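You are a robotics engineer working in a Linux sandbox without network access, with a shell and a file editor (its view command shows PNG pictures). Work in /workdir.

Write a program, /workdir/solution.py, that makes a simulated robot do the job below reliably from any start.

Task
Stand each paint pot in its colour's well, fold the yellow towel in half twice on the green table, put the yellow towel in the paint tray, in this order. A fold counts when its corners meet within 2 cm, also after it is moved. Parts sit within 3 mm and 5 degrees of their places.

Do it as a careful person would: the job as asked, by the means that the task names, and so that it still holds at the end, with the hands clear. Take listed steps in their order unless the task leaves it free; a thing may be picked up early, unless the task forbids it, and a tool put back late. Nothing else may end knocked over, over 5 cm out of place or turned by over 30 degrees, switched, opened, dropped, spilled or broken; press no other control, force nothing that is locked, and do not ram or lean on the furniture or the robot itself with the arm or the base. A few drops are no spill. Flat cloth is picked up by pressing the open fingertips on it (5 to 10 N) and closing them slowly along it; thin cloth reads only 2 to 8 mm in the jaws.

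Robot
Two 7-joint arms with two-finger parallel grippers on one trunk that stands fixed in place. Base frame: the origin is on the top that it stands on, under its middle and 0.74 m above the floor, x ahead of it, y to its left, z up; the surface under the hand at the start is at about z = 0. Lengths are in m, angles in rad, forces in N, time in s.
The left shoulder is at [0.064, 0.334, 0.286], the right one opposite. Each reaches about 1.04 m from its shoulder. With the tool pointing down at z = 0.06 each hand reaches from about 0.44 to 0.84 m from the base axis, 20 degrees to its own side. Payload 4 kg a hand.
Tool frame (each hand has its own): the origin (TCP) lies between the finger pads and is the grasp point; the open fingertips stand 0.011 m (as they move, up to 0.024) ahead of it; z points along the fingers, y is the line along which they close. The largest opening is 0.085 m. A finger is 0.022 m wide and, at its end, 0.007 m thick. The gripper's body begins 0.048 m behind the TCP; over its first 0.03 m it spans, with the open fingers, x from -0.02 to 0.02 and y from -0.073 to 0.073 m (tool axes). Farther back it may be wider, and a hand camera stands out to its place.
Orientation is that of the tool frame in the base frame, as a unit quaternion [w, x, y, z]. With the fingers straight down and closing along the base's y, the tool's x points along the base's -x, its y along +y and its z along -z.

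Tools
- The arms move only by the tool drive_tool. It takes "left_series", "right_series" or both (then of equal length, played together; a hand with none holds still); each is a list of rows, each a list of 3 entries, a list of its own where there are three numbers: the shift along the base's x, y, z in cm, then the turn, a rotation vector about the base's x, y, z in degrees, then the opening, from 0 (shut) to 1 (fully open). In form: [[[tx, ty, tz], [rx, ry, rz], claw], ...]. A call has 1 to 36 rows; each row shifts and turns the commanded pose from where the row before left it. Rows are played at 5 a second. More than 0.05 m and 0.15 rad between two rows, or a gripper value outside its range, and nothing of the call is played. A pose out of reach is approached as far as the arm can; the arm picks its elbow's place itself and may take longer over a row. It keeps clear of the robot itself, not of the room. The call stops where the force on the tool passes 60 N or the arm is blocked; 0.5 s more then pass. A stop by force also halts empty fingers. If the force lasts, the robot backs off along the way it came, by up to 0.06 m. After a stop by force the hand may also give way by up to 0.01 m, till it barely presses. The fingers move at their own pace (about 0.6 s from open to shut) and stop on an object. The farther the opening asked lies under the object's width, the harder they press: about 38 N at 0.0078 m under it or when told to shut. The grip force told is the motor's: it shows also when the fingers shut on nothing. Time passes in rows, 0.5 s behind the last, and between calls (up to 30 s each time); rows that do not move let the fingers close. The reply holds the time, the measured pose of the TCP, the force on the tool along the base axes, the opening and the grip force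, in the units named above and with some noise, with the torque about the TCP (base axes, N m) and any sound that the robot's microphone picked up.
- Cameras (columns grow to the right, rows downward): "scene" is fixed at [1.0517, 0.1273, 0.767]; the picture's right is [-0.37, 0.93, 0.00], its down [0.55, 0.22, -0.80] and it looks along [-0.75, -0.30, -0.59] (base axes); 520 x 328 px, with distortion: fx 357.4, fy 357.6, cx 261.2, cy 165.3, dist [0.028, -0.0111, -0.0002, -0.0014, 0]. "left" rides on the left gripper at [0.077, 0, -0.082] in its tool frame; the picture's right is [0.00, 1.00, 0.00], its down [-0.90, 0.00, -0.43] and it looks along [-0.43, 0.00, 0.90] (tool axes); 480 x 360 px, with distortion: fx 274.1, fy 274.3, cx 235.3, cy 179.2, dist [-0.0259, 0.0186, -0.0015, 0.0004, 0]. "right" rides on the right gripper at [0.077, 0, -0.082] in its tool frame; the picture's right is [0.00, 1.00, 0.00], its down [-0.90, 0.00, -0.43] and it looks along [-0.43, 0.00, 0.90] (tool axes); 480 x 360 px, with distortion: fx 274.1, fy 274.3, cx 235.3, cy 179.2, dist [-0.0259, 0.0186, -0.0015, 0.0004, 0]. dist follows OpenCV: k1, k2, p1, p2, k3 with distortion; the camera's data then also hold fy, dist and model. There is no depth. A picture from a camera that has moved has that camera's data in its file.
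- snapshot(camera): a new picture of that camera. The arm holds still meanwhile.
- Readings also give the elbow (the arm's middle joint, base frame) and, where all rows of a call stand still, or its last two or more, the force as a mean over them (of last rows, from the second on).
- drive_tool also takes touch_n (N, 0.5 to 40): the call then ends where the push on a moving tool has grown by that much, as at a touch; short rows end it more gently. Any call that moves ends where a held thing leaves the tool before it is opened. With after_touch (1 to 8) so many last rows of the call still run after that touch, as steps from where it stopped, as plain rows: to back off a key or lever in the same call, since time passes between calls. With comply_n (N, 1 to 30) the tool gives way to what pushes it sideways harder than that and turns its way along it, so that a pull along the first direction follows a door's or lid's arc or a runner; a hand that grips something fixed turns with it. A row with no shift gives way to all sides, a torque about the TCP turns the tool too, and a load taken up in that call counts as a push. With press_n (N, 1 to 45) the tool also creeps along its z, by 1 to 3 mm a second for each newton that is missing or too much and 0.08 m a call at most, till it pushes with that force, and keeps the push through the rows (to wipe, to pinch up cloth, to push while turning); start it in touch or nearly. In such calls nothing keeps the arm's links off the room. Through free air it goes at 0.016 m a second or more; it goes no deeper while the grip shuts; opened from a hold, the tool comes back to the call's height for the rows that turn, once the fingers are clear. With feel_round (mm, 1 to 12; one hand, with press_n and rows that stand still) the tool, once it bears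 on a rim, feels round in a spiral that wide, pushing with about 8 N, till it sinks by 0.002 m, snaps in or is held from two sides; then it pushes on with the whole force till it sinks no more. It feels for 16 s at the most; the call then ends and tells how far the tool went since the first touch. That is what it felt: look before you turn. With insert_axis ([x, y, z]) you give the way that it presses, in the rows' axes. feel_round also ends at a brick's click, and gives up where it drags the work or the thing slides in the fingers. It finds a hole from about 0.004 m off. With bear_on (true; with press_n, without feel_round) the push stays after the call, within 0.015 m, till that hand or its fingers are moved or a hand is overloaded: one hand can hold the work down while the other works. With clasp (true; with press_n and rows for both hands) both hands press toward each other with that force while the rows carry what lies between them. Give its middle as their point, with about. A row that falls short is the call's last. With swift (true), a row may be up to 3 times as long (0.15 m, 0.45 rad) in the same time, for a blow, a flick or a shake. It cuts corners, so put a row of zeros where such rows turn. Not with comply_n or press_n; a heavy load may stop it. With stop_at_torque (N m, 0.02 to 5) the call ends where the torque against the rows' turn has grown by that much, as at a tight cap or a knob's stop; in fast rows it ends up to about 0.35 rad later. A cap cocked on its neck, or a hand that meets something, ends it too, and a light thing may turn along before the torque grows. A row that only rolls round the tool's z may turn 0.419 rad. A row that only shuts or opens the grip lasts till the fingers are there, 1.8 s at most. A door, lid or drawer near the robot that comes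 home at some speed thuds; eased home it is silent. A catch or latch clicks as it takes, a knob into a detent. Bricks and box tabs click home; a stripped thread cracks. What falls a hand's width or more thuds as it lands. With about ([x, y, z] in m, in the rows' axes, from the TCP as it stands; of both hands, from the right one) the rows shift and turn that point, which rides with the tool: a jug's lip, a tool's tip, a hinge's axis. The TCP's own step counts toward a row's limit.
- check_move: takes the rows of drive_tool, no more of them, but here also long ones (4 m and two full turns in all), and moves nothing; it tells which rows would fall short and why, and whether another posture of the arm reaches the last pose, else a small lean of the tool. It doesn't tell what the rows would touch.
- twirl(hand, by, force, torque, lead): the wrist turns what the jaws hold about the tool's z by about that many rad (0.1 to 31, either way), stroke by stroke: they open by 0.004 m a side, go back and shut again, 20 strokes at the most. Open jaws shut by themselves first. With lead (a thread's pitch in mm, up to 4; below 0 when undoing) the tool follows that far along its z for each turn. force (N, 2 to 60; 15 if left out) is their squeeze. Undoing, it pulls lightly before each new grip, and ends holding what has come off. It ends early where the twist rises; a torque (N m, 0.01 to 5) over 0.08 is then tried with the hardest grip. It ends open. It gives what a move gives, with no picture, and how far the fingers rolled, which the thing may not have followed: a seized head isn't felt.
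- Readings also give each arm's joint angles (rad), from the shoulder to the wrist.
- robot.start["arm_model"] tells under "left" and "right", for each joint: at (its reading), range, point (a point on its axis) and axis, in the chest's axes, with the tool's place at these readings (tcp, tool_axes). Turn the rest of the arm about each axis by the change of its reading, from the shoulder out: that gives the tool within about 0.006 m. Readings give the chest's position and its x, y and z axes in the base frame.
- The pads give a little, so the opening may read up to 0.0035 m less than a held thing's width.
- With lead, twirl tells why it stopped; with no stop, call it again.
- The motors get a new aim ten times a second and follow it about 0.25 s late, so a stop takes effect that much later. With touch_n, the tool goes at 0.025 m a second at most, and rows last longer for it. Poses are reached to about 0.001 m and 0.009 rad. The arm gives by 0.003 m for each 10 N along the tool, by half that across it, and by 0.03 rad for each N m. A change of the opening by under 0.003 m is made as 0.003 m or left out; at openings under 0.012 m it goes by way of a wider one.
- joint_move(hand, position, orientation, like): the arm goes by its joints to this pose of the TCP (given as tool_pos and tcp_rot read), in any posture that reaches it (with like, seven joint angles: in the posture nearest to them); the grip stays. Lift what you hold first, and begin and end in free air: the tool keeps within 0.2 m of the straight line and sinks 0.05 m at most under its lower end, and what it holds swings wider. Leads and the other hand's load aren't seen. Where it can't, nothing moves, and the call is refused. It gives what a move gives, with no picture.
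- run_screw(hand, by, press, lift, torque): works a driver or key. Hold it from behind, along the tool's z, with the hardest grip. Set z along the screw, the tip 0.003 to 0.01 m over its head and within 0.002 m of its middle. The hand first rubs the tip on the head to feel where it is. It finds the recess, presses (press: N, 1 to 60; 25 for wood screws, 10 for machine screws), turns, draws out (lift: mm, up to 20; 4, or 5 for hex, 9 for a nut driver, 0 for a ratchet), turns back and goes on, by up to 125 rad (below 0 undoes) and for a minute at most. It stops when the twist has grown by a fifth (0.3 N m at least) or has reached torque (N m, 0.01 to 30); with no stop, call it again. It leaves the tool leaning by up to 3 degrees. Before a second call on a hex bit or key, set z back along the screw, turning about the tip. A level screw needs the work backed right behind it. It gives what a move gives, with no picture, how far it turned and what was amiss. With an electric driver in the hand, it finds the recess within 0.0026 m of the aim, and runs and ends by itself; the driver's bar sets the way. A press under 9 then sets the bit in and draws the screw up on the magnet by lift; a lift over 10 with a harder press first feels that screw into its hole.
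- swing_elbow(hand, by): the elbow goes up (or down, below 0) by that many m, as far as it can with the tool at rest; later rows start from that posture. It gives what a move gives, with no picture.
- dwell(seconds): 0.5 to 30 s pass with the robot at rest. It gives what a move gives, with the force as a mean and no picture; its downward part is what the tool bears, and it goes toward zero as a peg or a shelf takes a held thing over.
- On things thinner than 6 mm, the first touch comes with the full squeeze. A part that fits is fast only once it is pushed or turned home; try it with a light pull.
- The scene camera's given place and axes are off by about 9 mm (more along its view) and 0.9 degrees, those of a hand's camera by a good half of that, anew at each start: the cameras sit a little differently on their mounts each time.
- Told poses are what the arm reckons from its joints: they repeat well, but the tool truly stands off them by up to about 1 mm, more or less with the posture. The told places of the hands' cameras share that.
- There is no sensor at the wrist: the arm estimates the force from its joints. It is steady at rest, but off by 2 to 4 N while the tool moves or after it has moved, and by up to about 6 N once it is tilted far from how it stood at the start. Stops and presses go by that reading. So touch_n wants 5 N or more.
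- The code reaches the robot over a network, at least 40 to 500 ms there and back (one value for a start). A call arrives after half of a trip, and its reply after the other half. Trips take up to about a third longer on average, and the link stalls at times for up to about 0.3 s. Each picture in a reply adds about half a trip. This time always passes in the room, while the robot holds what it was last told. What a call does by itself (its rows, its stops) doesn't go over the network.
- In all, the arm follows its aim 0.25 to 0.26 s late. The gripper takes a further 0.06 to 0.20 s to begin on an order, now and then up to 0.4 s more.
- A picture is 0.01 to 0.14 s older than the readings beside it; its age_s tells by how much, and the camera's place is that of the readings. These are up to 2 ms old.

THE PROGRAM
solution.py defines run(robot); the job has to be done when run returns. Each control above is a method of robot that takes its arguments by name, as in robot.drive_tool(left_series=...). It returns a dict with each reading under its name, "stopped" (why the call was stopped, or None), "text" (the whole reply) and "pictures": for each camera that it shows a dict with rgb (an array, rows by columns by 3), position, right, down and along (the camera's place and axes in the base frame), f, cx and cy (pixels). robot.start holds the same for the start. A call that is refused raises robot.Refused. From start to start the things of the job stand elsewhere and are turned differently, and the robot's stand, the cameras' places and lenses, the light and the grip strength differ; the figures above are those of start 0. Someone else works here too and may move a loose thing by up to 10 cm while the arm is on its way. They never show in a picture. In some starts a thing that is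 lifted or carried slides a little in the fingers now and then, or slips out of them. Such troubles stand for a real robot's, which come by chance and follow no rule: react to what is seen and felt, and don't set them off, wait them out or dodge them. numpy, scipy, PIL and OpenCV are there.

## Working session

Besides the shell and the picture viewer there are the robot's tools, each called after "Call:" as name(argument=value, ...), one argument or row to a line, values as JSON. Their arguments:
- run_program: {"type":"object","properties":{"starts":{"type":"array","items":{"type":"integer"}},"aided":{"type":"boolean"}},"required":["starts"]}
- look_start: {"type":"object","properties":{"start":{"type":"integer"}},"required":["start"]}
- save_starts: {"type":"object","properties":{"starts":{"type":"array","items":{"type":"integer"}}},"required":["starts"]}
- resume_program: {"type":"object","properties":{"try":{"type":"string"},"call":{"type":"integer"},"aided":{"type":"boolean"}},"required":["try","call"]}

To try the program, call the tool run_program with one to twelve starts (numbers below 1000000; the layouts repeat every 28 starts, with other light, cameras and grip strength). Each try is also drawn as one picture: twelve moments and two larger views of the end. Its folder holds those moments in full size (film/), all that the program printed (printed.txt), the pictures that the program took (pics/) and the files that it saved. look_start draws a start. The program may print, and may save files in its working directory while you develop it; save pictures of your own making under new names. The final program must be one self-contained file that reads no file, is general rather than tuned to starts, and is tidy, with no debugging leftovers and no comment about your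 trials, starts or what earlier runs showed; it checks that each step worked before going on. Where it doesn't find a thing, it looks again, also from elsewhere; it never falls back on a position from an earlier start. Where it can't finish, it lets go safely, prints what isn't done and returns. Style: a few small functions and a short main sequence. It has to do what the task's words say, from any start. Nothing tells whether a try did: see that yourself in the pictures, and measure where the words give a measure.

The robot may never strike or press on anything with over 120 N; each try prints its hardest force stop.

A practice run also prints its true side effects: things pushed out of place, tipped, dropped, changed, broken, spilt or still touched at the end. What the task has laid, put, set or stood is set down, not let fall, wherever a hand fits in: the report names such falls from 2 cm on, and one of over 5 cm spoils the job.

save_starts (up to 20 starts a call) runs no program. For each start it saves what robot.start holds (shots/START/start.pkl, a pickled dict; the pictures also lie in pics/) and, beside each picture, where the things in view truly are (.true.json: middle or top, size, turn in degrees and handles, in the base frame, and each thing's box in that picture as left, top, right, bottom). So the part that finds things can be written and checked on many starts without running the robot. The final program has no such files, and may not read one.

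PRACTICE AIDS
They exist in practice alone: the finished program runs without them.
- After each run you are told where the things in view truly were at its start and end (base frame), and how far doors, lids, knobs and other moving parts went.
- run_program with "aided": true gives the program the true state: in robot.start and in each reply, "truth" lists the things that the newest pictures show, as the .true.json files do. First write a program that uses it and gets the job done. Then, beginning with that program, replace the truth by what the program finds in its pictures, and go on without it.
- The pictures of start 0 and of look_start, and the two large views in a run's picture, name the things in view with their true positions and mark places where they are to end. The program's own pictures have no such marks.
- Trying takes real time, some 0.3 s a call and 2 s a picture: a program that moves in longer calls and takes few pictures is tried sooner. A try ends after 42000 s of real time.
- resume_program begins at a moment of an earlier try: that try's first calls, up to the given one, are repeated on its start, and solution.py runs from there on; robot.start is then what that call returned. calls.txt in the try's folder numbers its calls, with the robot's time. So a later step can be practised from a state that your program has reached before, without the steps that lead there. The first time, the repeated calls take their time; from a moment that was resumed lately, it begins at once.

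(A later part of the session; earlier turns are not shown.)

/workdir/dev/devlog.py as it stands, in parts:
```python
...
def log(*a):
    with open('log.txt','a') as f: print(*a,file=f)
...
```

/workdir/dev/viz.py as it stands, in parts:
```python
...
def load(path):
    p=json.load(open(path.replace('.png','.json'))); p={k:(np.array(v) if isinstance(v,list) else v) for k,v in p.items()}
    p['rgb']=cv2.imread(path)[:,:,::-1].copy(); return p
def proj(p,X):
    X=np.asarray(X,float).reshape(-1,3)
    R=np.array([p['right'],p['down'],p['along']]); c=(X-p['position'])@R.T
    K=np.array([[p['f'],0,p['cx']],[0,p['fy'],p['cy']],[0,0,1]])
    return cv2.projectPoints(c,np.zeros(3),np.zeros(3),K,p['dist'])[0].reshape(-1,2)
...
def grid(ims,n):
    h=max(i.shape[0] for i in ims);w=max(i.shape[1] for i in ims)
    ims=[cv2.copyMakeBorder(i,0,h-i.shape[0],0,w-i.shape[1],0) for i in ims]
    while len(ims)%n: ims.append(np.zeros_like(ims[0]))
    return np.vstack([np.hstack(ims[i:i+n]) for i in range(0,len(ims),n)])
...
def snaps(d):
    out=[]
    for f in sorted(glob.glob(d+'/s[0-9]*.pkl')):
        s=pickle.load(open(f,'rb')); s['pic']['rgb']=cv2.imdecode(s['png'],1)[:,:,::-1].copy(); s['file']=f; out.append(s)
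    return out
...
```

```bash
cd /workdir/dev; cat common3.py; cat exp10.py
```

```text
def planar(hand,pose):
    elbow,wrist,_=posture(hand,pose); s=SIDE[hand]; z=tool_axes(pose)[:,2]; b=Arms.bearing(hand,pose)
    up,fore=unit(elbow-SHOULDER[hand]),unit(wrist-elbow)
    return [float(v) for v in (-s*np.radians(b),np.arcsin(up[:2]@direction(b)),0,np.arccos(up@fore),0,np.arccos(fore@z),-s*np.radians(wrap(pose[3]-b-180)))]
def untwist(robot,arms,hands=HANDS):
    for h in hands:
        q=arms.reading[h+'_joint angles']
        if abs(q[2])>0.45:
            try:
                arms.reading.update(robot.joint_move(hand=h,position=arms.reading[h+'_tool_pos'],orientation=arms.reading[h+'_tcp_rot'],like=planar(h,arms.pose(h))))
                log('UNTWIST',h,np.round(q,2),np.round(arms.reading[h+'_joint angles'],2),arms.reading['clock'])
            except robot.Refused as e: log('UNTWIST refused',str(e)[:200])
def edge_pose(edge,hand,u,v,z,lean,tilt,opening=0.0,turn=0):
    """fingertips' middle at (u,v,z), closing across the table's edge, wrist leaning outward"""
    yaw=edge.yaw+(270 if hand=='left' else 90)+turn
    axes=Rotation.from_rotvec(np.r_[edge.axes[1],0]*lean,degrees=True).as_matrix()@tool_axes(pose_at([0,0],0,yaw,tilt))
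    return with_tips_at(np.r_[edge.world([u,v]),z,tool_angles(axes,yaw)],opening)
def best_lean(arms,edge,hand,u,v,z,lean,tilt=0,free=True):
    opts=sorted([(l,t) for l in (range(-42,43,6) if free else [0]) for t in range(-40,41,4)],key=lambda a:np.hypot(*a))
    P=np.array([edge_pose(edge,hand,u,v,z,lean+l,tilt+t) for l,t in opts])
    k=int(np.argmax(np.minimum(arms.room(hand,P,other=False),0.006))); return lean+opts[k][0],tilt+opts[k][1]
def spot(arms,edge,hand,u,v,z,lean=0,tilt=0):
    return edge_pose(edge,hand,u,v,z,*best_lean(arms,edge,hand,u,v,z,lean,tilt))
def go_both(arms,goals,opening=None,lowest=0.12):
    if len(goals)==1: arms.rest(other_hand(list(goals)[0]))
    paths={h:arms.route(h,g,lowest) for h,g in goals.items()}
    if all(p is not None for p in paths.values()):
        n=max(len(p) for p in paths.values()); paths={h:np.vstack([p]+[p[-1:]]*(n-len(p))) for h,p in paths.items()}
        if arms.pair_room(paths)>0 and not arms.play(paths,None if opening is None else {h:opening for h in goals}): return
    for k in range(2):
        left=[h for h in goals if arms.travel(h,goals[h],opening,lowest)]
        if not left: return
    raise Slip('no way')
def mask_of(pic,xy,edge,tray):
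    uv=project(pic,np.concatenate([xy,np.full(xy.shape[:2]+(1,),0.003)],-1)).astype(np.float32)
    im=np.log(cv2.remap(pic['rgb'],uv[...,0],uv[...,1],cv2.INTER_LINEAR).astype(float)+8); seen=(uv[...,0]>0)&(uv[...,0]<479)&(uv[...,1]>0)&(uv[...,1]<300)
    rg=im[...,0]-im[...,1]; gb=im[...,1]-im[...,2]; green=seen&(rg<-0.12); r0,b0=np.median(rg[green]),np.median(gb[green])
    ok=seen&(tray.depth(xy)<-0.012)&(rg-r0>0.2); yellow=ndimage.binary_opening(ok&(gb-b0>0.3),iterations=1)
    return ok&ndimage.binary_dilation(yellow,iterations=8)&(yellow|(im[...,0]>np.median(im[...,0][green])))
def survey(robot,arms,edge,tray,tag):
    go_both(arms,{h:spot(arms,edge,h,-0.11,SIDE[h]*0.185,0.27,10) for h in HANDS},1.0); untwist(robot,arms)
    g=np.mgrid[-0.45:0.07:0.002,-0.35:0.35:0.002].transpose(1,2,0); xy=edge.world(g); m=np.zeros(g.shape[:2],bool); c=None
    for h in HANDS:
        m|=mask_of(snap(robot,h,tag),xy,edge,tray)&(SIDE[h]*g[...,1]>-0.02)
        if robot.thing('yellow towel'): c=robot.show(tag)
    lab,n=ndimage.label(m)
    if n==0 or c is None or c[:,2].min()<-0.5: raise GiveUp('lost')
    return np.c_[edge.local(c),c[:,2]],g[ndimage.binary_fill_holes(lab==1+np.argmax(np.bincount(lab.ravel())[1:]))]
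def press_poses(arms,edge,strokes,z):
    """strokes: hand -> rows of (u,v,turn)"""
    options={}
    for h,S in strokes.items():
        options[h]=[]; S=np.array(S,float); S=np.vstack([S[:1]]+[arms.line(a,b,int(distance(a[:2],b[:2])/0.09)+1) for a,b in zip(S,S[1:])]) if len(strokes)==1 else np.vstack([S[:1]]+[arms.line(a,b,3 if len(S)<5 else 1) for a,b in zip(S,S[1:])])
        for yaw in range(0,360,30):
            P=np.array([arms.unwound(h,arms.leaning(h,np.r_[edge.world(s[:2]),z],yaw+s[2])) for s in S])
            if np.abs(np.diff(P[:,3])).max()>90: continue
            if arms.room(h,P,other=False).min()>0: options[h].append((abs(P[0,3]-arms.pose(h)[3])/90+np.abs(P[:,4:]).mean()/5,P))
    if len(strokes)==1:
        if not options[h]: return None
        return {h:min(options[h],key=lambda a:a[0])[1]}
    best=None
    for ca,A in options['left']:
        for cb,B in options['right']:
            r=min(arms.room('left',A,other=B).min(),0.02)
            if r>0 and (best is None or ca+cb-r*50<best[0]): best=(ca+cb-r*50,A,B)
    return None if best is None else dict(left=best[1],right=best[2])
def slide(robot,arms,edge,strokes,opening=0.15,press=7,step=0.025):
    z=0.005+finger_length(opening)-TIP; P=press_poses(arms,edge,strokes,z)
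    if P is None: raise Slip('no stroke')
    go_both(arms,{h:at_height(p[0],0.11) for h,p in P.items()},opening)
    both(arms,{h:[p[0]] for h,p in P.items()},0.025)
    arms.play({h:np.array([arms.pose(h)]*3) for h in P},press_n=press)
    paths=arms.straight({h:[p+[0,0,arms.pose(h)[2]-P[h][0,2],0,0,0] for p in P[h][1:]] for h in P},step)
    log('DRAG',{h:np.round(s,3).tolist() for h,s in strokes.items()},arms.play(paths,press_n=press))
    for k in range(2):
        if not arms.play(arms.straight({h:[at_height(arms.pose(h),0.09)] for h in P})): break
def scoop(robot,arms,edge,at,lean,thick=0.001,wide=0.8,splay=0):
    """at: hand -> (v, overhang)"""
    s,c=np.sin(np.radians(lean)),np.cos(np.radians(lean)); rows={}; ops=np.r_[np.linspace(wide,0,9),0,0]; above={}; down={}; off=0.006+thick
    for h,(v,over) in at.items():
        tilt=best_lean(arms,edge,h,0.02,v,0.06,lean,-splay,free=False)[1]; z=thick+0.004+0.011*abs(np.sin(np.radians(tilt)))*c
        pose=lambda outer,o,lift=0:edge_pose(edge,h,outer-o*FULL_GAP/2*c,v,z+lift-o*FULL_GAP/2*s,lean,tilt,o)
        rows[h]=np.array([pose(off+0.005*o/wide,o) for o in ops]); above[h]=pose(over+0.008,wide,0.06); down[h]=pose(over+0.008,wide)
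        log('SCOOP',h,'lean',lean,'tilt',tilt,'over',round(over,4))
    go_both(arms,above,wide,0.1); both(arms,{h:[p] for h,p in down.items()},0.025)
    for h in at: snap(robot,h,'before scoop')
    arms.play(arms.straight({h:[r[0]] for h,r in rows.items()},0.012))
    arms.play({h:np.array([arms.unwound(h,p) for p in r]) for h,r in rows.items()},{h:ops for h in rows})
    for h in at: log('GAP',h,arms.gap(h),arms.reading[h+'_force']); snap(robot,h,'scooped')
    return {h:over-off for h,(v,over) in at.items()}

ORDER=[1,9,15,27,24,3,5,10,14,22,25,8]
V=ORDER.index(START%28) if START%28 in ORDER else 0
def run1(robot):
    arms=Arms(robot); tray=true_world(arms,robot.truth)
    B=tray.middle[1]>0.45; edge=Rectangle(tray.world([0.205,-0.47 if B else -0.39]),tray.yaw,[0,0]); one='left' if tray.middle[1]>0.25 else 'right'
    clear_pots(robot,arms,tray,edge)
    see=lambda tag:survey(robot,arms,edge,tray,tag)
    def far_pair(c): return dict(zip(HANDS,sorted(np.argsort(c[:,0]-c[:,2])[2:],key=lambda k:-c[k,1])))
    def inset(pts,d,by=0.027):
        p=pts[np.argmax(pts@d)]; return np.r_[p+by*unit(pts[distance(pts,p)<0.05].mean(0)-p),0]
    def flat(q): return np.r_[np.hypot(q[0],q[2]) if q[0]>0 else q[0],q[1]]
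    def diagonal(pts,s):
        strokes={}
        for h in HANDS:
            corner=np.array([-SIDE[h]*s*0.125,SIDE[h]*0.178]); strokes[h]=[inset(pts,unit(corner)),np.r_[corner+[-0.165,0],0]]
        slide(robot,arms,edge,strokes)
    def hang(pts):
        P={h:inset(pts,[-0.7,SIDE[h]*0.7]) for h in HANDS}; half=min(distance(*P.values())/2+0.008,0.182)
        slide(robot,arms,edge,{h:[P[h],[-0.024,SIDE[h]*half,0],[-0.29,SIDE[h]*half,0]] for h in HANDS})
    def clean(c,pts):
        f=far_pair(c); d=distance(*[flat(c[k]) for k in f.values()]); e=[distance(c[k,:2],pts[np.argmax(pts@[0.7,SIDE[h]*0.7])]) for h,k in f.items()]
        log('CLEAN',d,e); return sum(f.values())%4==1 and max(e)<0.035,d
    def to_edge(c,over):
        f=far_pair(c); strokes={}
        for h,k in f.items():
            along=unit((c[f[other_hand(h)]]-c[k])[:2]); inward=left_of(along)*-SIDE[h]; p=flat(c[k])+0.025*along+0.075*inward
            strokes[h]=[np.r_[p,0],[over-0.05,SIDE[h]*0.176,0],[over-0.075,SIDE[h]*0.176,0]]
        slide(robot,arms,edge,strokes)
    over,lean=[0.024,0.032][V%2],[25,36][V//2%2]
    c,pts=see('heap'); diagonal(pts,1); c,pts=see('diagonal')
    for k in range(2):
        hang(pts); c,pts=see('hung')
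        if clean(c,pts)[0]:
            to_edge(c,over); c,pts=see('placed'); ok,d=clean(c,pts)
            if ok and d>0.385: break
        if k==0: diagonal(pts,-1); c,pts=see('diagonal')
    else: raise GiveUp('not flat')
    def errors(c): return [(c[3-k]-c[k]).round(3).tolist() for k in (0,1)]
    def fold(length,depth,targets,splay=0):
        vs={h:edge.local(arms.tips(h))[1] for h in depth}; span=length-np.mean(list(depth.values()))
        def go(*way,step=0.04): return both(arms,{h:[spot(arms,edge,h,u,vs[h],z,l,-splay) for u,z,l in way] for h in depth},step)
        go((0.0,0.05,lean/2),(-0.03,span*0.7,0),(0.0,span+0.01,0),(0.035,span,0)); snap(robot,'scene','hang'); robot.show('hang')
        if length<0.35: go((0.035,span-0.06,0),(-0.12,0.1,0),(-0.28,0.03,0),(-0.15,0.125,0),(-0.1,0.08,0))
        else: go((0.035,span-0.06,0),(-0.12,0.26,0),(-0.245,0.19,0),(-0.19,0.165,0),(-0.11,0.09,0))
        for h in depth: snap(robot,h,'folding')
        c=robot.show('folding'); c=np.c_[edge.local(c),c[:,2]]; T=targets(c); log('TARGETS',T,depth)
        both(arms,{h:[spot(arms,edge,h,T[h][0]-depth[h]-0.003,T[h][1],0.008+0.011*np.sin(np.radians(splay)),0,-splay)] for h in depth},0.02)
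        for h in depth: snap(robot,h,'fold held')
        robot.show('fold held'); arms.grip({h:0.8 for h in depth}); both(arms,{h:[at_height(arms.pose(h),0.12)] for h in depth})
    f=far_pair(c); depth=scoop(robot,arms,edge,{h:(c[k,1]-SIDE[h]*0.015,flat(c[k])[0]) for h,k in f.items()},lean)
    fold(0.3,depth,lambda c:{h:flat(c[3-k])-[0,SIDE[h]*0.015] for h,k in f.items()})
    c,pts=see('fold1'); log('FOLD1',over,lean,errors(c))
    ends={h:(flat(c[k])+flat(c[3-k]))/2 for h,k in f.items()}; along=unit(ends['left']-ends['right']); mid=(ends['left']+ends['right'])/2+0.075*left_of(along)
    v0=0.0 if B else 0.105; done=False
    for hands in ([HANDS,[one]] if V%3 else [[one]]):
        for s in (1,-1):
            turn=wrap(90+s*90-heading(along)); T=np.linspace(0,1,7); goal=np.array([over-0.2,v0])
            strokes={h:[np.r_[mid+(goal-mid)*t**2+SIDE[h]*0.11*(len(hands)-1)*direction(heading(along)+turn*t),turn*t] for t in T] for h in hands}
            if not done and press_poses(arms,edge,strokes,0.003) is not None:
                slide(robot,arms,edge,strokes,0.5 if len(hands)==2 else 1.0); done=True; log('TURN',hands,s); front=f['right' if s==1 else 'left']; side=-s*-1
    if not done: raise GiveUp('no turn')
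    c,pts=see('turned'); log('TURNED',errors(c)); S=(flat(c[front])+flat(c[3-front]))/2; side=np.sign(S[1]-pts[:,1].mean()); two=V//4==1
    at={h:(S[1]-side*0.075+SIDE[h]*0.058,S[0]) for h in HANDS} if two else {one:(S[1]-side*0.075,S[0])}
    depth=scoop(robot,arms,edge,at,lean,0.002,splay=12*two); rear=f['left']+f['right']-front
    fold(0.4,depth,lambda c:{h:(flat(c[rear])+flat(c[3-rear]))/2+[0,at[h][0]-S[1]] for h in at},12*two)
    def spread(c): return round(max(distance(a,b) for a in c for b in c),4)
    c,pts=see('fold2'); log('FOLD2',two,spread(c),(c-c.mean(0)).round(3).tolist()); S=np.mean([flat(q) for q in c],0); mid=S+[-0.09,-side*0.075]
    slide(robot,arms,edge,{one:[np.r_[mid,0],np.r_[over+0.002-0.09,mid[1],0]]},0.8); c,pts=see('slid'); log('SLID',spread(c)); S=np.mean([flat(q) for q in c],0)
    arms.rest(other_hand(one)); v=S[1]-side*[0.075,0.045][V%2]; scoop(robot,arms,edge,{one:(v,S[0])},lean,0.004)
    both(arms,{one:[spot(arms,edge,one,u,v,z,l) for u,z,l in((0,0.05,lean/2),(-0.04,0.17,0),(-0.08,0.27,0))]}); snap(robot,'scene','carry'); robot.show('carry')
    vt=edge.local(tray.world([0,0.025]))[1]+(v-S[1]+side*0.075)
    both(arms,{one:[spot(arms,edge,one,u,vv,z) for u,vv,z in((-0.08,vt,0.27),(-0.07,vt,0.2),(-0.12,vt,0.165),(-0.25,vt,0.05),(-0.285,vt,0.016))]},0.035)
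    snap(robot,one,'tray held'); arms.grip({one:0.8}); both(arms,{one:[at_height(arms.pose(one),0.2)]}); snap(robot,one,'tray'); snap(robot,'scene','tray'); c=robot.show('tray'); log('TRAY',spread(c),(c-c.mean(0)).round(3).tolist())
```

```bash
cd /workdir; ls shots/0 shots/0/*; python3 -c "
import json
j=json.load(open('shots/0/pics/000_scene.true.json')) if __import__('os').path.exists('shots/0/pics/000_scene.true.json') else None
print(j)
"; ls runs/008_start15 | head -80; ls runs/015_start1 | head -60
```

```text
shots/0/start.pkl

shots/0:
pics
start.pkl

shots/0/pics:
000_left.json
000_left.png
000_left.true.json
000_right.json
000_right.png
000_right.true.json
000_scene.json
000_scene.png
000_scene.true.json
{'time_s': 0.0, 'things': [{'name': 'yellow paint pot', 'centre': [0.405, -0.467, 0.024], 'size': [0.034, 0.034, 0.047], 'yaw': -103.0, 'tilt': 0, 'foot_top_z': [0.0, 0.047], 'box': [154, 189, 168, 208]}, {'name': 'orange paint pot', 'centre': [0.235, -0.465, 0.024], 'size': [0.034, 0.034, 0.047], 'yaw': 100.0, 'tilt': 0, 'foot_top_z': [0.0, 0.047], 'box': [185, 160, 197, 176]}, {'name': 'red paint pot', 'centre': [0.33, -0.571, 0.024], 'size': [0.034, 0.034, 0.047], 'yaw': -37.0, 'tilt': 0, 'foot_top_z': [0.0, 0.047], 'box': [141, 168, 154, 185]}, {'name': 'pink paint pot', 'centre': [0.148, -0.45, 0.024], 'size': [0.034, 0.034, 0.047], 'yaw': -28.0, 'tilt': 0, 'foot_top_z': [0.0, 0.047], 'box': [202, 147, 213, 162]}, {'name': 'purple paint pot', 'centre': [0.463, -0.483, 0.024], 'size': [0.034, 0.034, 0.047], 'yaw': -162.0, 'tilt': 0, 'foot_top_z': [0.0, 0.047], 'box': [138, 200, 152, 219]}, {'name': 'blue paint pot', 'centre': [0.374, -0.725, 0.024], 'size': [0.034, 0.034, 0.047], 'yaw': 22.0, 'tilt': 0, 'foot_top_z': [0.0, 0.047], 'box': [94, 165, 108, 181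]}, {'name': 'teal paint pot', 'centre': [0.205, -0.586, 0.024], 'size': [0.034, 0.034, 0.047], 'yaw': 17.0, 'tilt': 0, 'foot_top_z': [0.0, 0.047], 'box': [160, 147, 172, 163]}, {'name': 'green paint pot', 'centre': [-0.043, -0.53, 0.024], 'size': [0.034, 0.034, 0.047], 'yaw': 102.0, 'tilt': 0, 'foot_top_z': [0.0, 0.047], 'box': [208, 118, 218, 132]}, {'name': 'black paint pot', 'centre': [0.401, -0.38, 0.024], 'size': [0.034, 0.034, 0.047], 'yaw': -54.0, 'tilt': 0, 'foot_top_z': [0.0, 0.047], 'box': [180, 196, 193, 214]}, {'name': 'yellow towel', 'centre': [0.258, -0.171, 0.024], 'corners': [[0.334, -0.115, 0.027], [0.235, -0.043, 0.001], [0.139, -0.228, 0.001], [0.269, -0.284, 0.001]], 'top_z': 0.087, 'own_corners': [[0.239, -0.29, 0.001], [0.306, -0.167, 0.001], [0.224, -0.055, 0.001], [0.139, -0.228, 0.001]], 'lies_open': 0.23, 'box': [235, 173, 311, 214]}, {'name': 'green table', 'top': [0.151, -0.2, 0.0], 'size': [1.18, 0.68], 'yaw': -90.0}, {'name': 'paint tray', 'top': [0.286, 0.135, 0.005], 'size': [0.21, 0.338], 'yaw': 90.0}, {'name': 'paint tray', 'centre': [0.286, 0.11, 0.013], 'size': [0.272, 0.35, 0.026], 'yaw': 90.0, 'tilt': 0, 'foot_top_z': [0.0, 0.026], 'box': [293, 176, 415, 297]}]}
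calls.txt
film
film.png
log.txt
pics
printed.txt
s003_right.pkl
s007_right.pkl
s011_right.pkl
s013_right.pkl
s017_right.pkl
s021_right.pkl
s023_right.pkl
s027_right.pkl
s031_right.pkl
s033_right.pkl
s037_right.pkl
s042_right.pkl
s044_scene.pkl
s049_scene.pkl
s055_scene.pkl
s057_scene.pkl
s062_right.pkl
s066_right.pkl
s070_right.pkl
s074_right.pkl
s078_right.pkl
s082_right.pkl
s086_right.pkl
s090_right.pkl
s094_right.pkl
s096_right.pkl
solution.py
calls.txt
film
film.png
log.txt
pics
printed.txt
s002_scene.pkl
s009_scene.pkl
s016_scene.pkl
s025_left.pkl
s026_right.pkl
s033_left.pkl
s034_right.pkl
s041_left.pkl
s042_right.pkl
s049_left.pkl
s050_right.pkl
s058_left.pkl
s059_right.pkl
s066_left.pkl
s067_right.pkl
s070_left.pkl
s071_right.pkl
s074_left.pkl
s075_right.pkl
s077_scene.pkl
s079_left.pkl
s080_right.pkl
s082_left.pkl
s083_right.pkl
s087_left.pkl
s088_right.pkl
s096_left.pkl
s097_right.pkl
s101_right.pkl
s104_right.pkl
s106_scene.pkl
s108_right.pkl
s110_right.pkl
s114_left.pkl
s115_right.pkl
s123_left.pkl
s124_right.pkl
s128_right.pkl
s131_right.pkl
s133_scene.pkl
s135_right.pkl
s138_right.pkl
s139_scene.pkl
solution.py
```

View /workdir/start0/pics/000_scene.png

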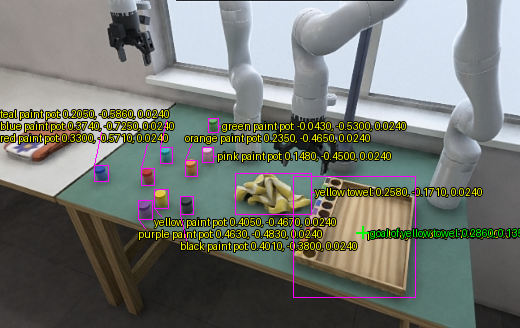

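```bash
cd /workdir; python3 - <<'E'
import sys; sys.path.insert(0,'dev')
from viz import *
ims=[]
for n in [1,2,6,8,11,12,13,16,18,19,23,27]:
    im=cv2.imread(f'shots/{n}/pics/000_scene.png'); cv2.putText(im,str(n),(5,20),0,0.7,(0,0,255),2); ims.append(im)
cv2.imwrite('viz/sc12.png',grid(ims,3))
E
```

```text
(no output)
```

View /workdir/viz/sc12.png

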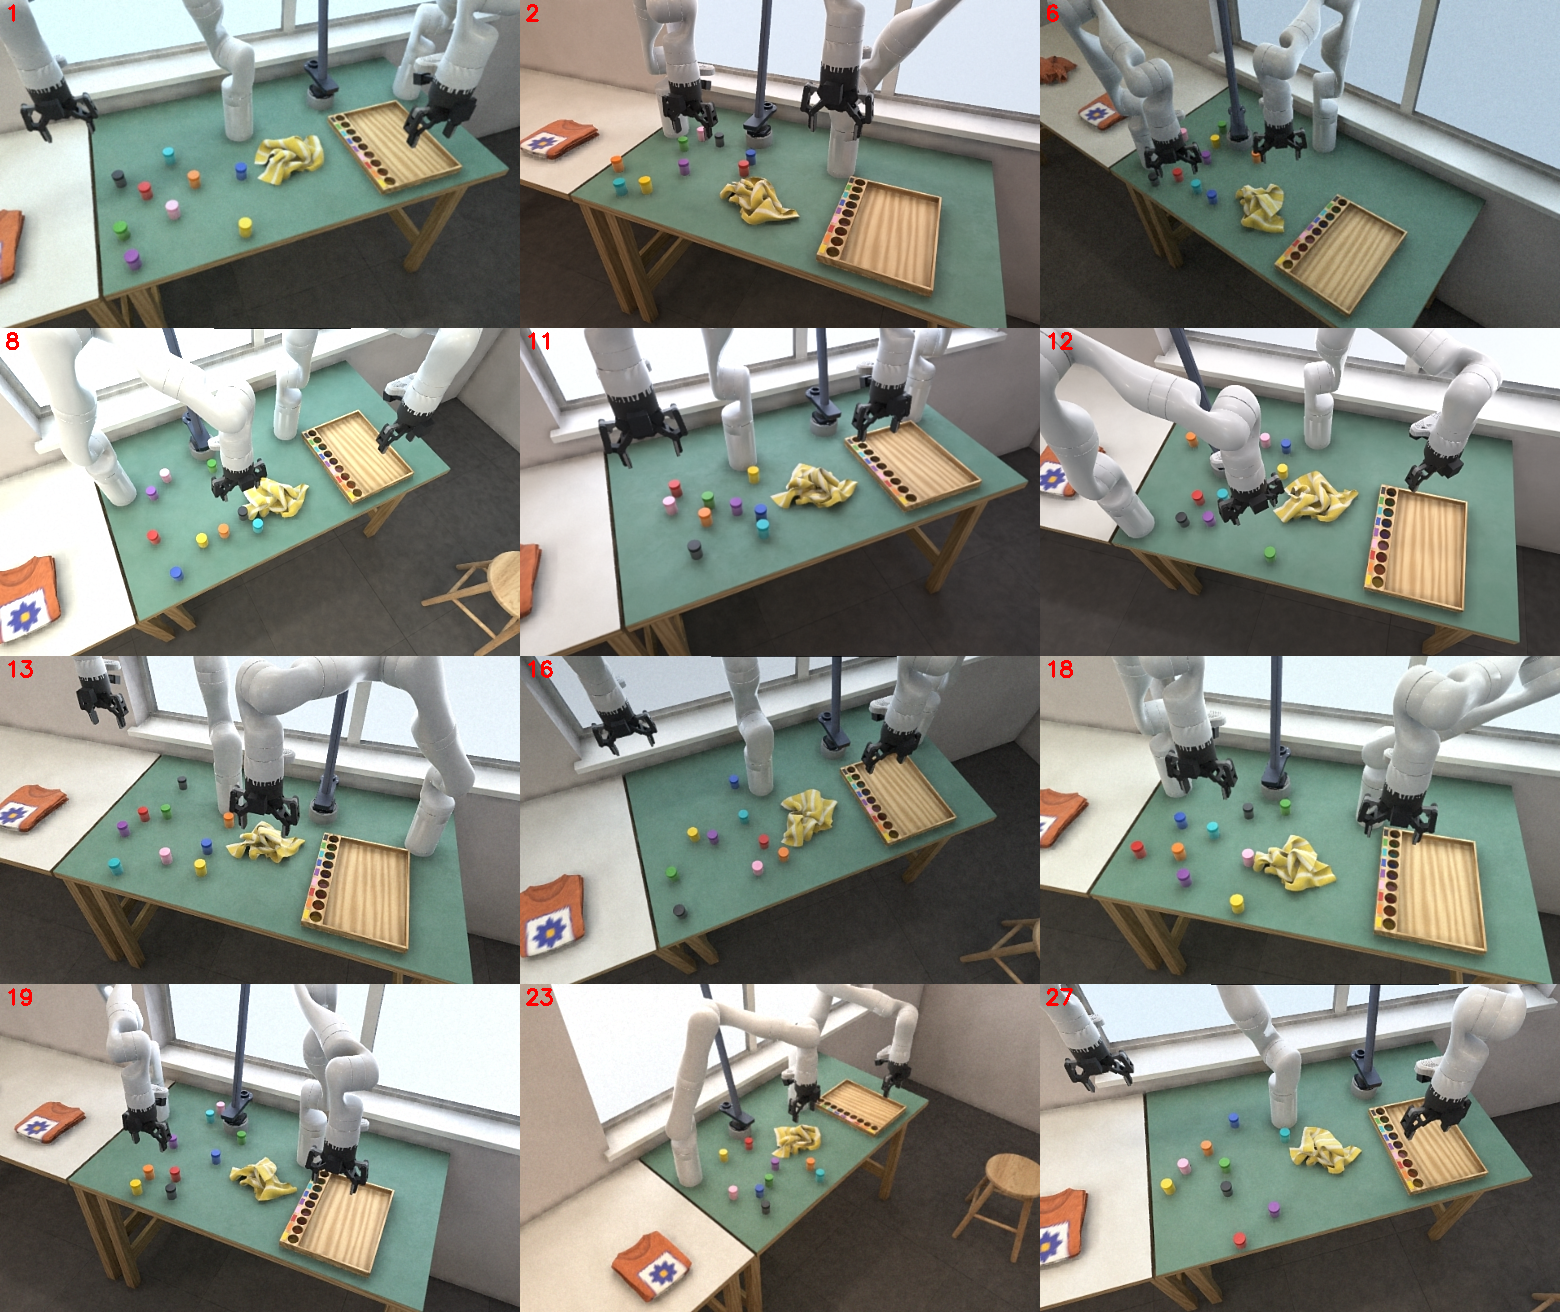

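```bash
cd /workdir; python3 - <<'E'
import sys; sys.path.insert(0,'dev')
from viz import *
ims=[]
for n in [1,2,8,16]:
    ims.append(cv2.imread(f'shots/{n}/pics/000_left.png'))
S=snaps('runs/008_start15')
print([(s['file'][-14:],s['tag']) for s in S])
for s in S[:12]:
    if s['tag'] in('over well','placed'): ims.append(s['pic']['rgb'][:,:,::-1])
ims=[cv2.resize(i,None,fx=1.3,fy=1.3,interpolation=cv2.INTER_CUBIC) for i in ims[:9]]
cv2.imwrite('viz/tr1.png',grid(ims,3))
E
```

```text
[('s003_right.pkl', 'over pot'), ('s007_right.pkl', 'over well'), ('s011_right.pkl', 'placed'), ('s013_right.pkl', 'over pot'), ('s017_right.pkl', 'over well'), ('s021_right.pkl', 'placed'), ('s023_right.pkl', 'over pot'), ('s027_right.pkl', 'over well'), ('s031_right.pkl', 'placed'), ('s033_right.pkl', 'over pot'), ('s037_right.pkl', 'over well'), ('s042_right.pkl', 'placed'), ('s044_scene.pkl', ''), ('s049_scene.pkl', ''), ('s055_scene.pkl', 'hang'), ('s057_scene.pkl', 'laid held'), ('s062_right.pkl', 'laid fwd'), ('s066_right.pkl', 'pinched 0.45 0'), ('s070_right.pkl', 'after'), ('s074_right.pkl', 'pinched 0.6 0'), ('s078_right.pkl', 'after'), ('s082_right.pkl', 'pinched 0.75 0'), ('s086_right.pkl', 'after'), ('s090_right.pkl', 'pinched 0.9 90'), ('s094_right.pkl', 'after'), ('s096_right.pkl', 'end')]
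```

View /workdir/viz/tr1.png

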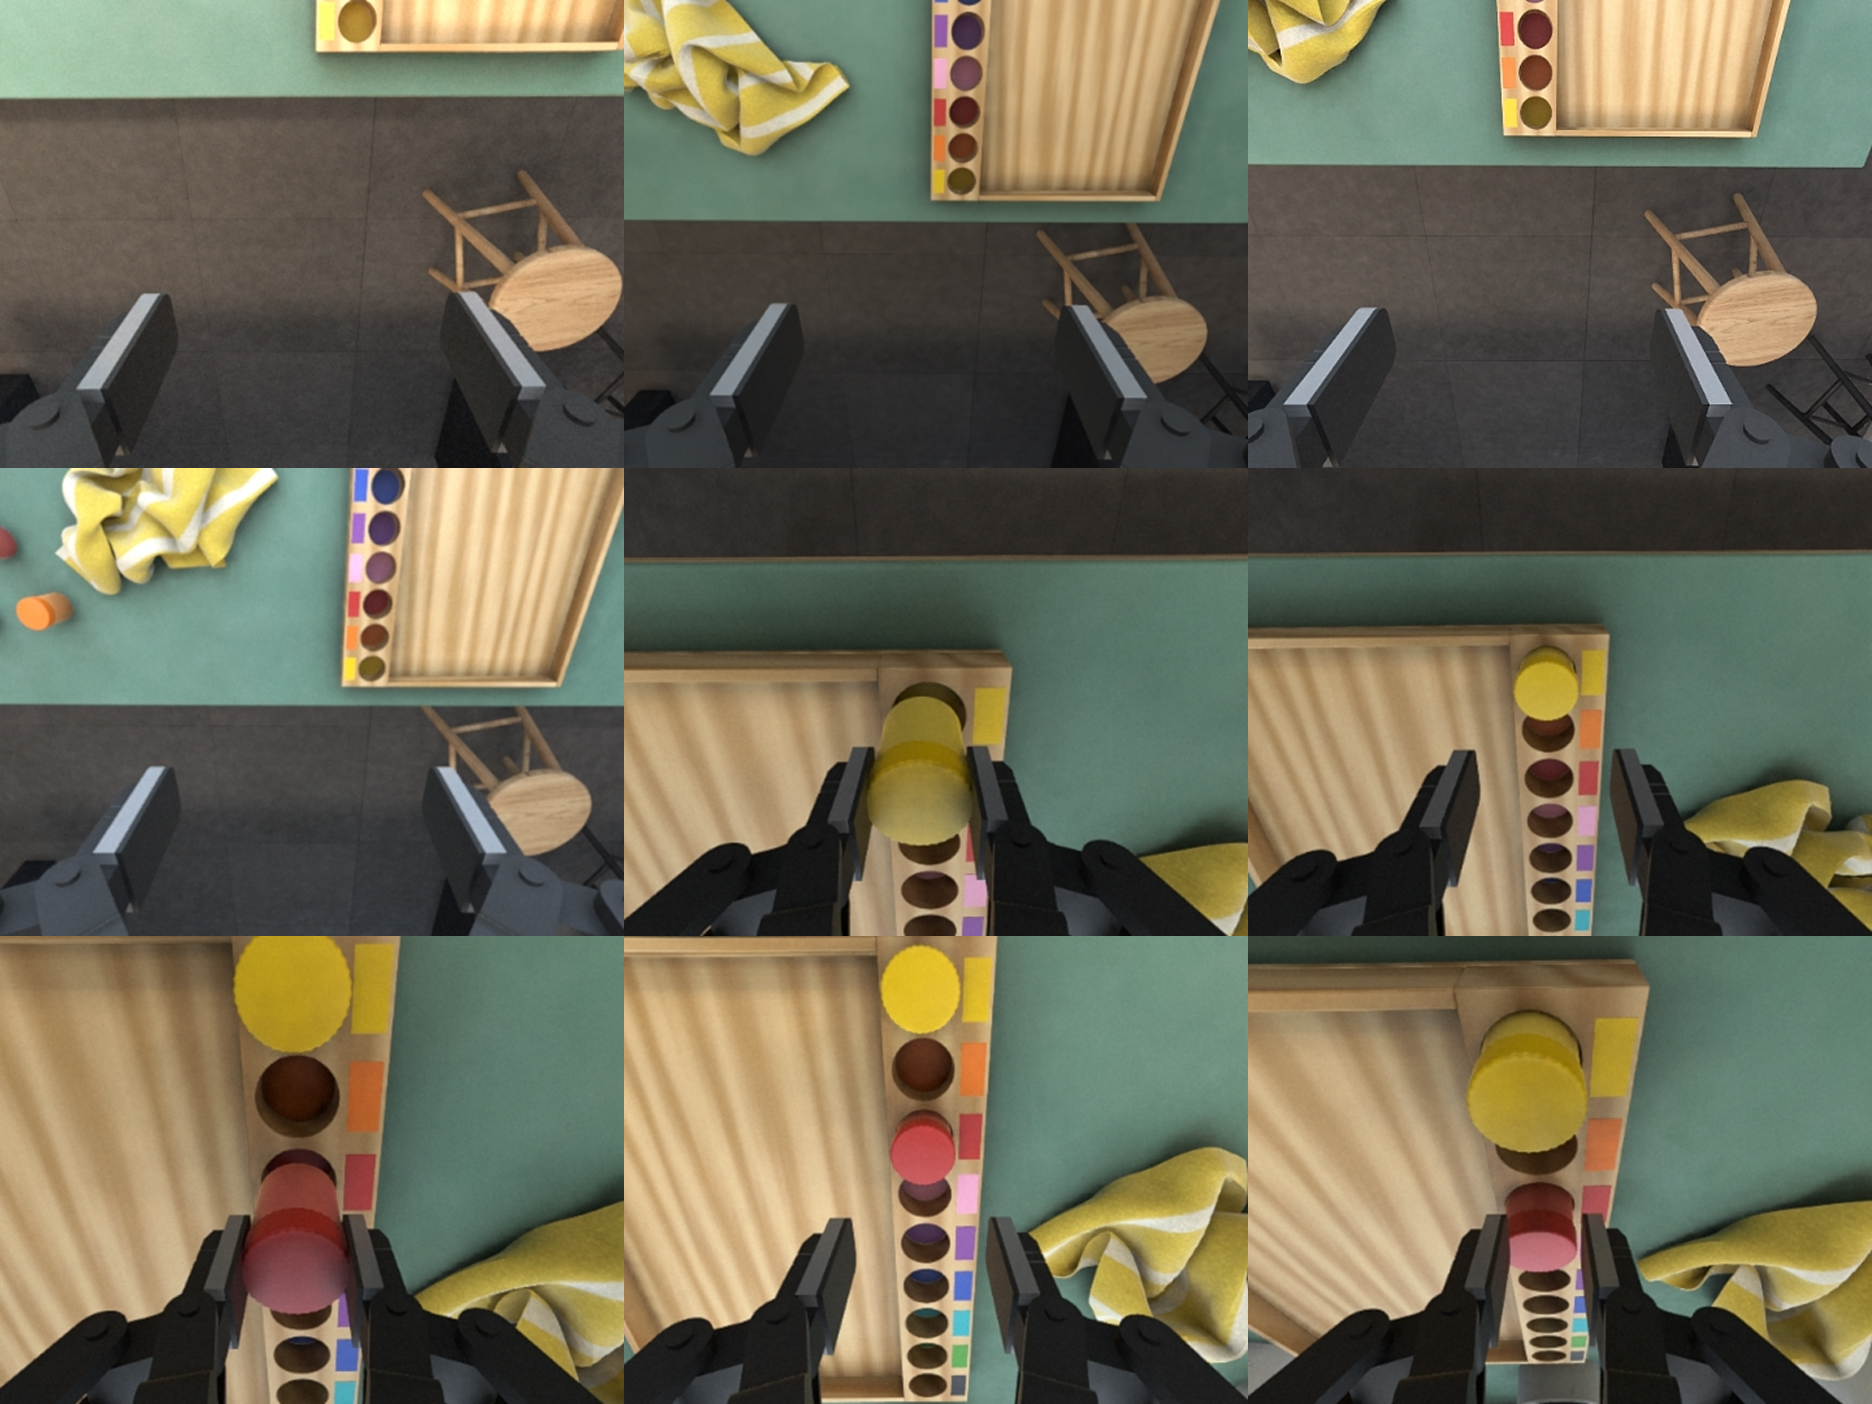

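```bash
cd /workdir
cat > dev/lab.py <<'E'
import sys,glob,pickle,json,re
sys.path.insert(0,'/workdir/dev')
from viz import *
import numpy as np
np.set_printoptions(precision=4,suppress=True,linewidth=200)
def source(*parts):
    g={}
    exec(compile('\n'.join(open('/workdir/dev/'+p).read() for p in parts),'src','exec'),g); return g
def start(n):
    s=pickle.load(open(f'/workdir/shots/{n}/start.pkl','rb'))
    s['truths']={c:json.load(open(f'/workdir/shots/{n}/pics/000_{c}.true.json'))['things'] for c in ('scene','left','right')}
    return s
NAMES='yellow orange red pink purple blue teal green black'.split()
def true_tray(truth):
    t=[t for t in truth if t['name']=='paint tray' and 'centre' in t]
    return None if not t else np.r_[t[0]['centre'][:2],t[0]['yaw']-90]
def true_pots(truth): return {t['name'].split()[0]:t for t in truth if 'paint pot' in t['name']}
E
python3 - <<'E'
import sys; sys.path.insert(0,'/workdir/dev')
from lab import *
import matplotlib
E
python3 - <<'E'
import sys; sys.path.insert(0,'/workdir/dev')
from lab import *
def green(rgb):
    L=np.log(rgb.reshape(-1,3)+8.0); m=(L[:,1]-L[:,0]>0.15)&(2*L[:,1]-L[:,0]-L[:,2]>0.2)&(L[:,1]>3.9)
    return np.median(L[m],0),m.mean()
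rows={}
def add(k,pic,X,g):
    uv=proj(pic,X)[0]
    h,w=pic['rgb'].shape[:2]
    if not(2<uv[0]<w-3 and 2<uv[1]<(h-3 if w==520 else 205)): return
    c=cv2.getRectSubPix(pic['rgb'],(2,2),tuple(map(float,uv))).reshape(-1,3).mean(0); L=np.log(c+8)-g
    rows.setdefault(k,[]).append([L[0]-L[1],L[1]-L[2],L.max()])
items=[]
for n in range(28):
    s=start(n)
    for c in ('left','right'): items.append((s['pictures'][c],s['truths'][c]))
for d in glob.glob('runs/00[89]_*')+glob.glob('runs/01[2345]_*'):
    for s in snaps(d)[:14]:
        if s['camera']!='scene' and s['truth']: items.append((s['pic'],s['truth']))
print(len(items))
for pic,truth in items:
    pic={k:(np.array(v) if isinstance(v,list) else v) for k,v in pic.items()}
    g,share=green(pic['rgb'])
    if share<0.08: continue
    for k,t in true_pots(truth).items():
        if t['tilt']==0 and t['centre'][2]<0.026:
            c=np.array(t['centre']); add(k+' top',pic,np.r_[c[:2],0.047],g)
            d=pic['position'][:2]-c[:2]
            if np.linalg.norm(d)>0.7*pic['position'][2]: add(k+' body',pic,np.r_[c[:2]+0.015*d/np.linalg.norm(d),0.018],g)
    tr=true_tray(truth)
    if tr is not None and pic['position'][2]<0.26:
        a=np.radians(tr[2]); R=np.array([[np.cos(a),np.sin(a)],[-np.sin(a),np.cos(a)]])
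        for i,k in enumerate(NAMES): add(k+' label',pic,np.r_[tr[:2]+np.array([0.03756*(4-i),-0.127])@R,0.026],g)
        add('wood',pic,np.r_[tr[:2]+np.array([0.05,-0.04])@R,0.005],g)
for k in sorted(rows):
    a=np.array(rows[k]); print('%-14s %4d'%(k,len(a)),np.median(a,0).round(2),'10%',np.percentile(a,15,0).round(2),'90%',np.percentile(a,85,0).round(2))
E
```

```text
552
black body       18 [ 0.16 -0.08 -0.55] 10% [ 0.14 -0.1  -0.61] 90% [ 0.21 -0.04 -0.51]
black top        18 [ 0.24 -0.12 -0.34] 10% [ 0.23 -0.15 -0.42] 90% [ 0.26 -0.11 -0.15]
blue body        44 [-0.02 -0.47 -0.01] 10% [-0.05 -0.52 -0.1 ] 90% [-0.   -0.44  0.15]
blue label       27 [ 0.01 -0.7   0.38] 10% [-0.01 -0.74  0.24] 90% [ 0.02 -0.68  0.44]
blue top         64 [-0.02 -0.71  0.4 ] 10% [-0.05 -0.74  0.34] 90% [ 0.02 -0.62  0.45]
green body       52 [-0.12  0.36 -0.31] 10% [-0.15  0.34 -0.4 ] 90% [-0.08  0.4  -0.17]
green label       3 [-0.28  0.57  0.19] 10% [-0.31  0.57  0.18] 90% [-0.28  0.58  0.21]
green top        24 [-0.23  0.42  0.22] 10% [-0.28  0.4   0.18] 90% [-0.21  0.62  0.26]
orange body      80 [0.59 0.38 0.2 ] 10% [ 0.57  0.34 -0.02] 90% [0.63 0.4  0.31]
orange label     53 [0.8  0.47 0.69] 10% [0.75 0.34 0.6 ] 90% [0.85 0.58 0.76]
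orange top       43 [0.67 0.45 0.74] 10% [0.62 0.19 0.71] 90% [0.76 0.6  0.77]
pink body        54 [ 0.48 -0.16  0.29] 10% [ 0.45 -0.19  0.23] 90% [ 0.5  -0.14  0.34]
pink label       47 [ 0.58 -0.26  0.79] 10% [ 0.51 -0.28  0.75] 90% [ 0.61 -0.25  0.83]
pink top         55 [ 0.38 -0.2   0.71] 10% [ 0.3  -0.24  0.63] 90% [ 0.43 -0.16  0.77]
purple body      32 [ 0.45 -0.45 -0.09] 10% [ 0.43 -0.47 -0.18] 90% [ 0.48 -0.42 -0.  ]
purple label     31 [ 0.66 -0.69  0.21] 10% [ 0.64 -0.71  0.17] 90% [ 0.68 -0.66  0.27]
purple top       20 [ 0.7  -0.69  0.3 ] 10% [ 0.53 -0.71  0.27] 90% [ 0.72 -0.56  0.34]
red body         38 [ 0.82 -0.04  0.1 ] 10% [ 0.8  -0.05  0.03] 90% [ 0.84 -0.01  0.17]
red label        37 [ 1.08 -0.12  0.52] 10% [ 1.02 -0.13  0.47] 90% [ 1.13 -0.1   0.58]
red top          41 [ 1.24 -0.07  0.61] 10% [ 1.18 -0.08  0.57] 90% [ 1.27 -0.04  0.63]
teal body        45 [-0.42 -0.1  -0.03] 10% [-0.44 -0.13 -0.17] 90% [-0.26 -0.06  0.08]
teal label       14 [-0.58 -0.19  0.49] 10% [-0.61 -0.19  0.46] 90% [-0.55 -0.18  0.54]
teal top         33 [-0.63 -0.15  0.42] 10% [-0.79 -0.17  0.35] 90% [-0.44 -0.13  0.58]
wood             49 [0.42 0.2  0.61] 10% [0.39 0.14 0.56] 90% [0.45 0.24 0.67]
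yellow body      19 [0.31 0.76 0.3 ] 10% [0.23 0.39 0.03] 90% [0.34 0.8  0.4 ]
yellow label     71 [0.42 1.02 0.66] 10% [0.4  0.93 0.57] 90% [0.43 1.15 0.72]
yellow top       19 [0.31 0.87 0.66] 10% [0.26 0.62 0.56] 90% [0.37 0.98 0.77]Traceback (most recent call last):
  File "<stdin>", line 3, in <module>
ModuleNotFoundError: No module named 'matplotlib'
numpy/_core/fromnumeric.py:3860: RuntimeWarning: Mean of empty slice.
  return _methods._mean(a, axis=axis, dtype=dtype,
numpy/_core/_methods.py:136: RuntimeWarning: invalid value encountered in divide
  ret = um.true_divide(
```

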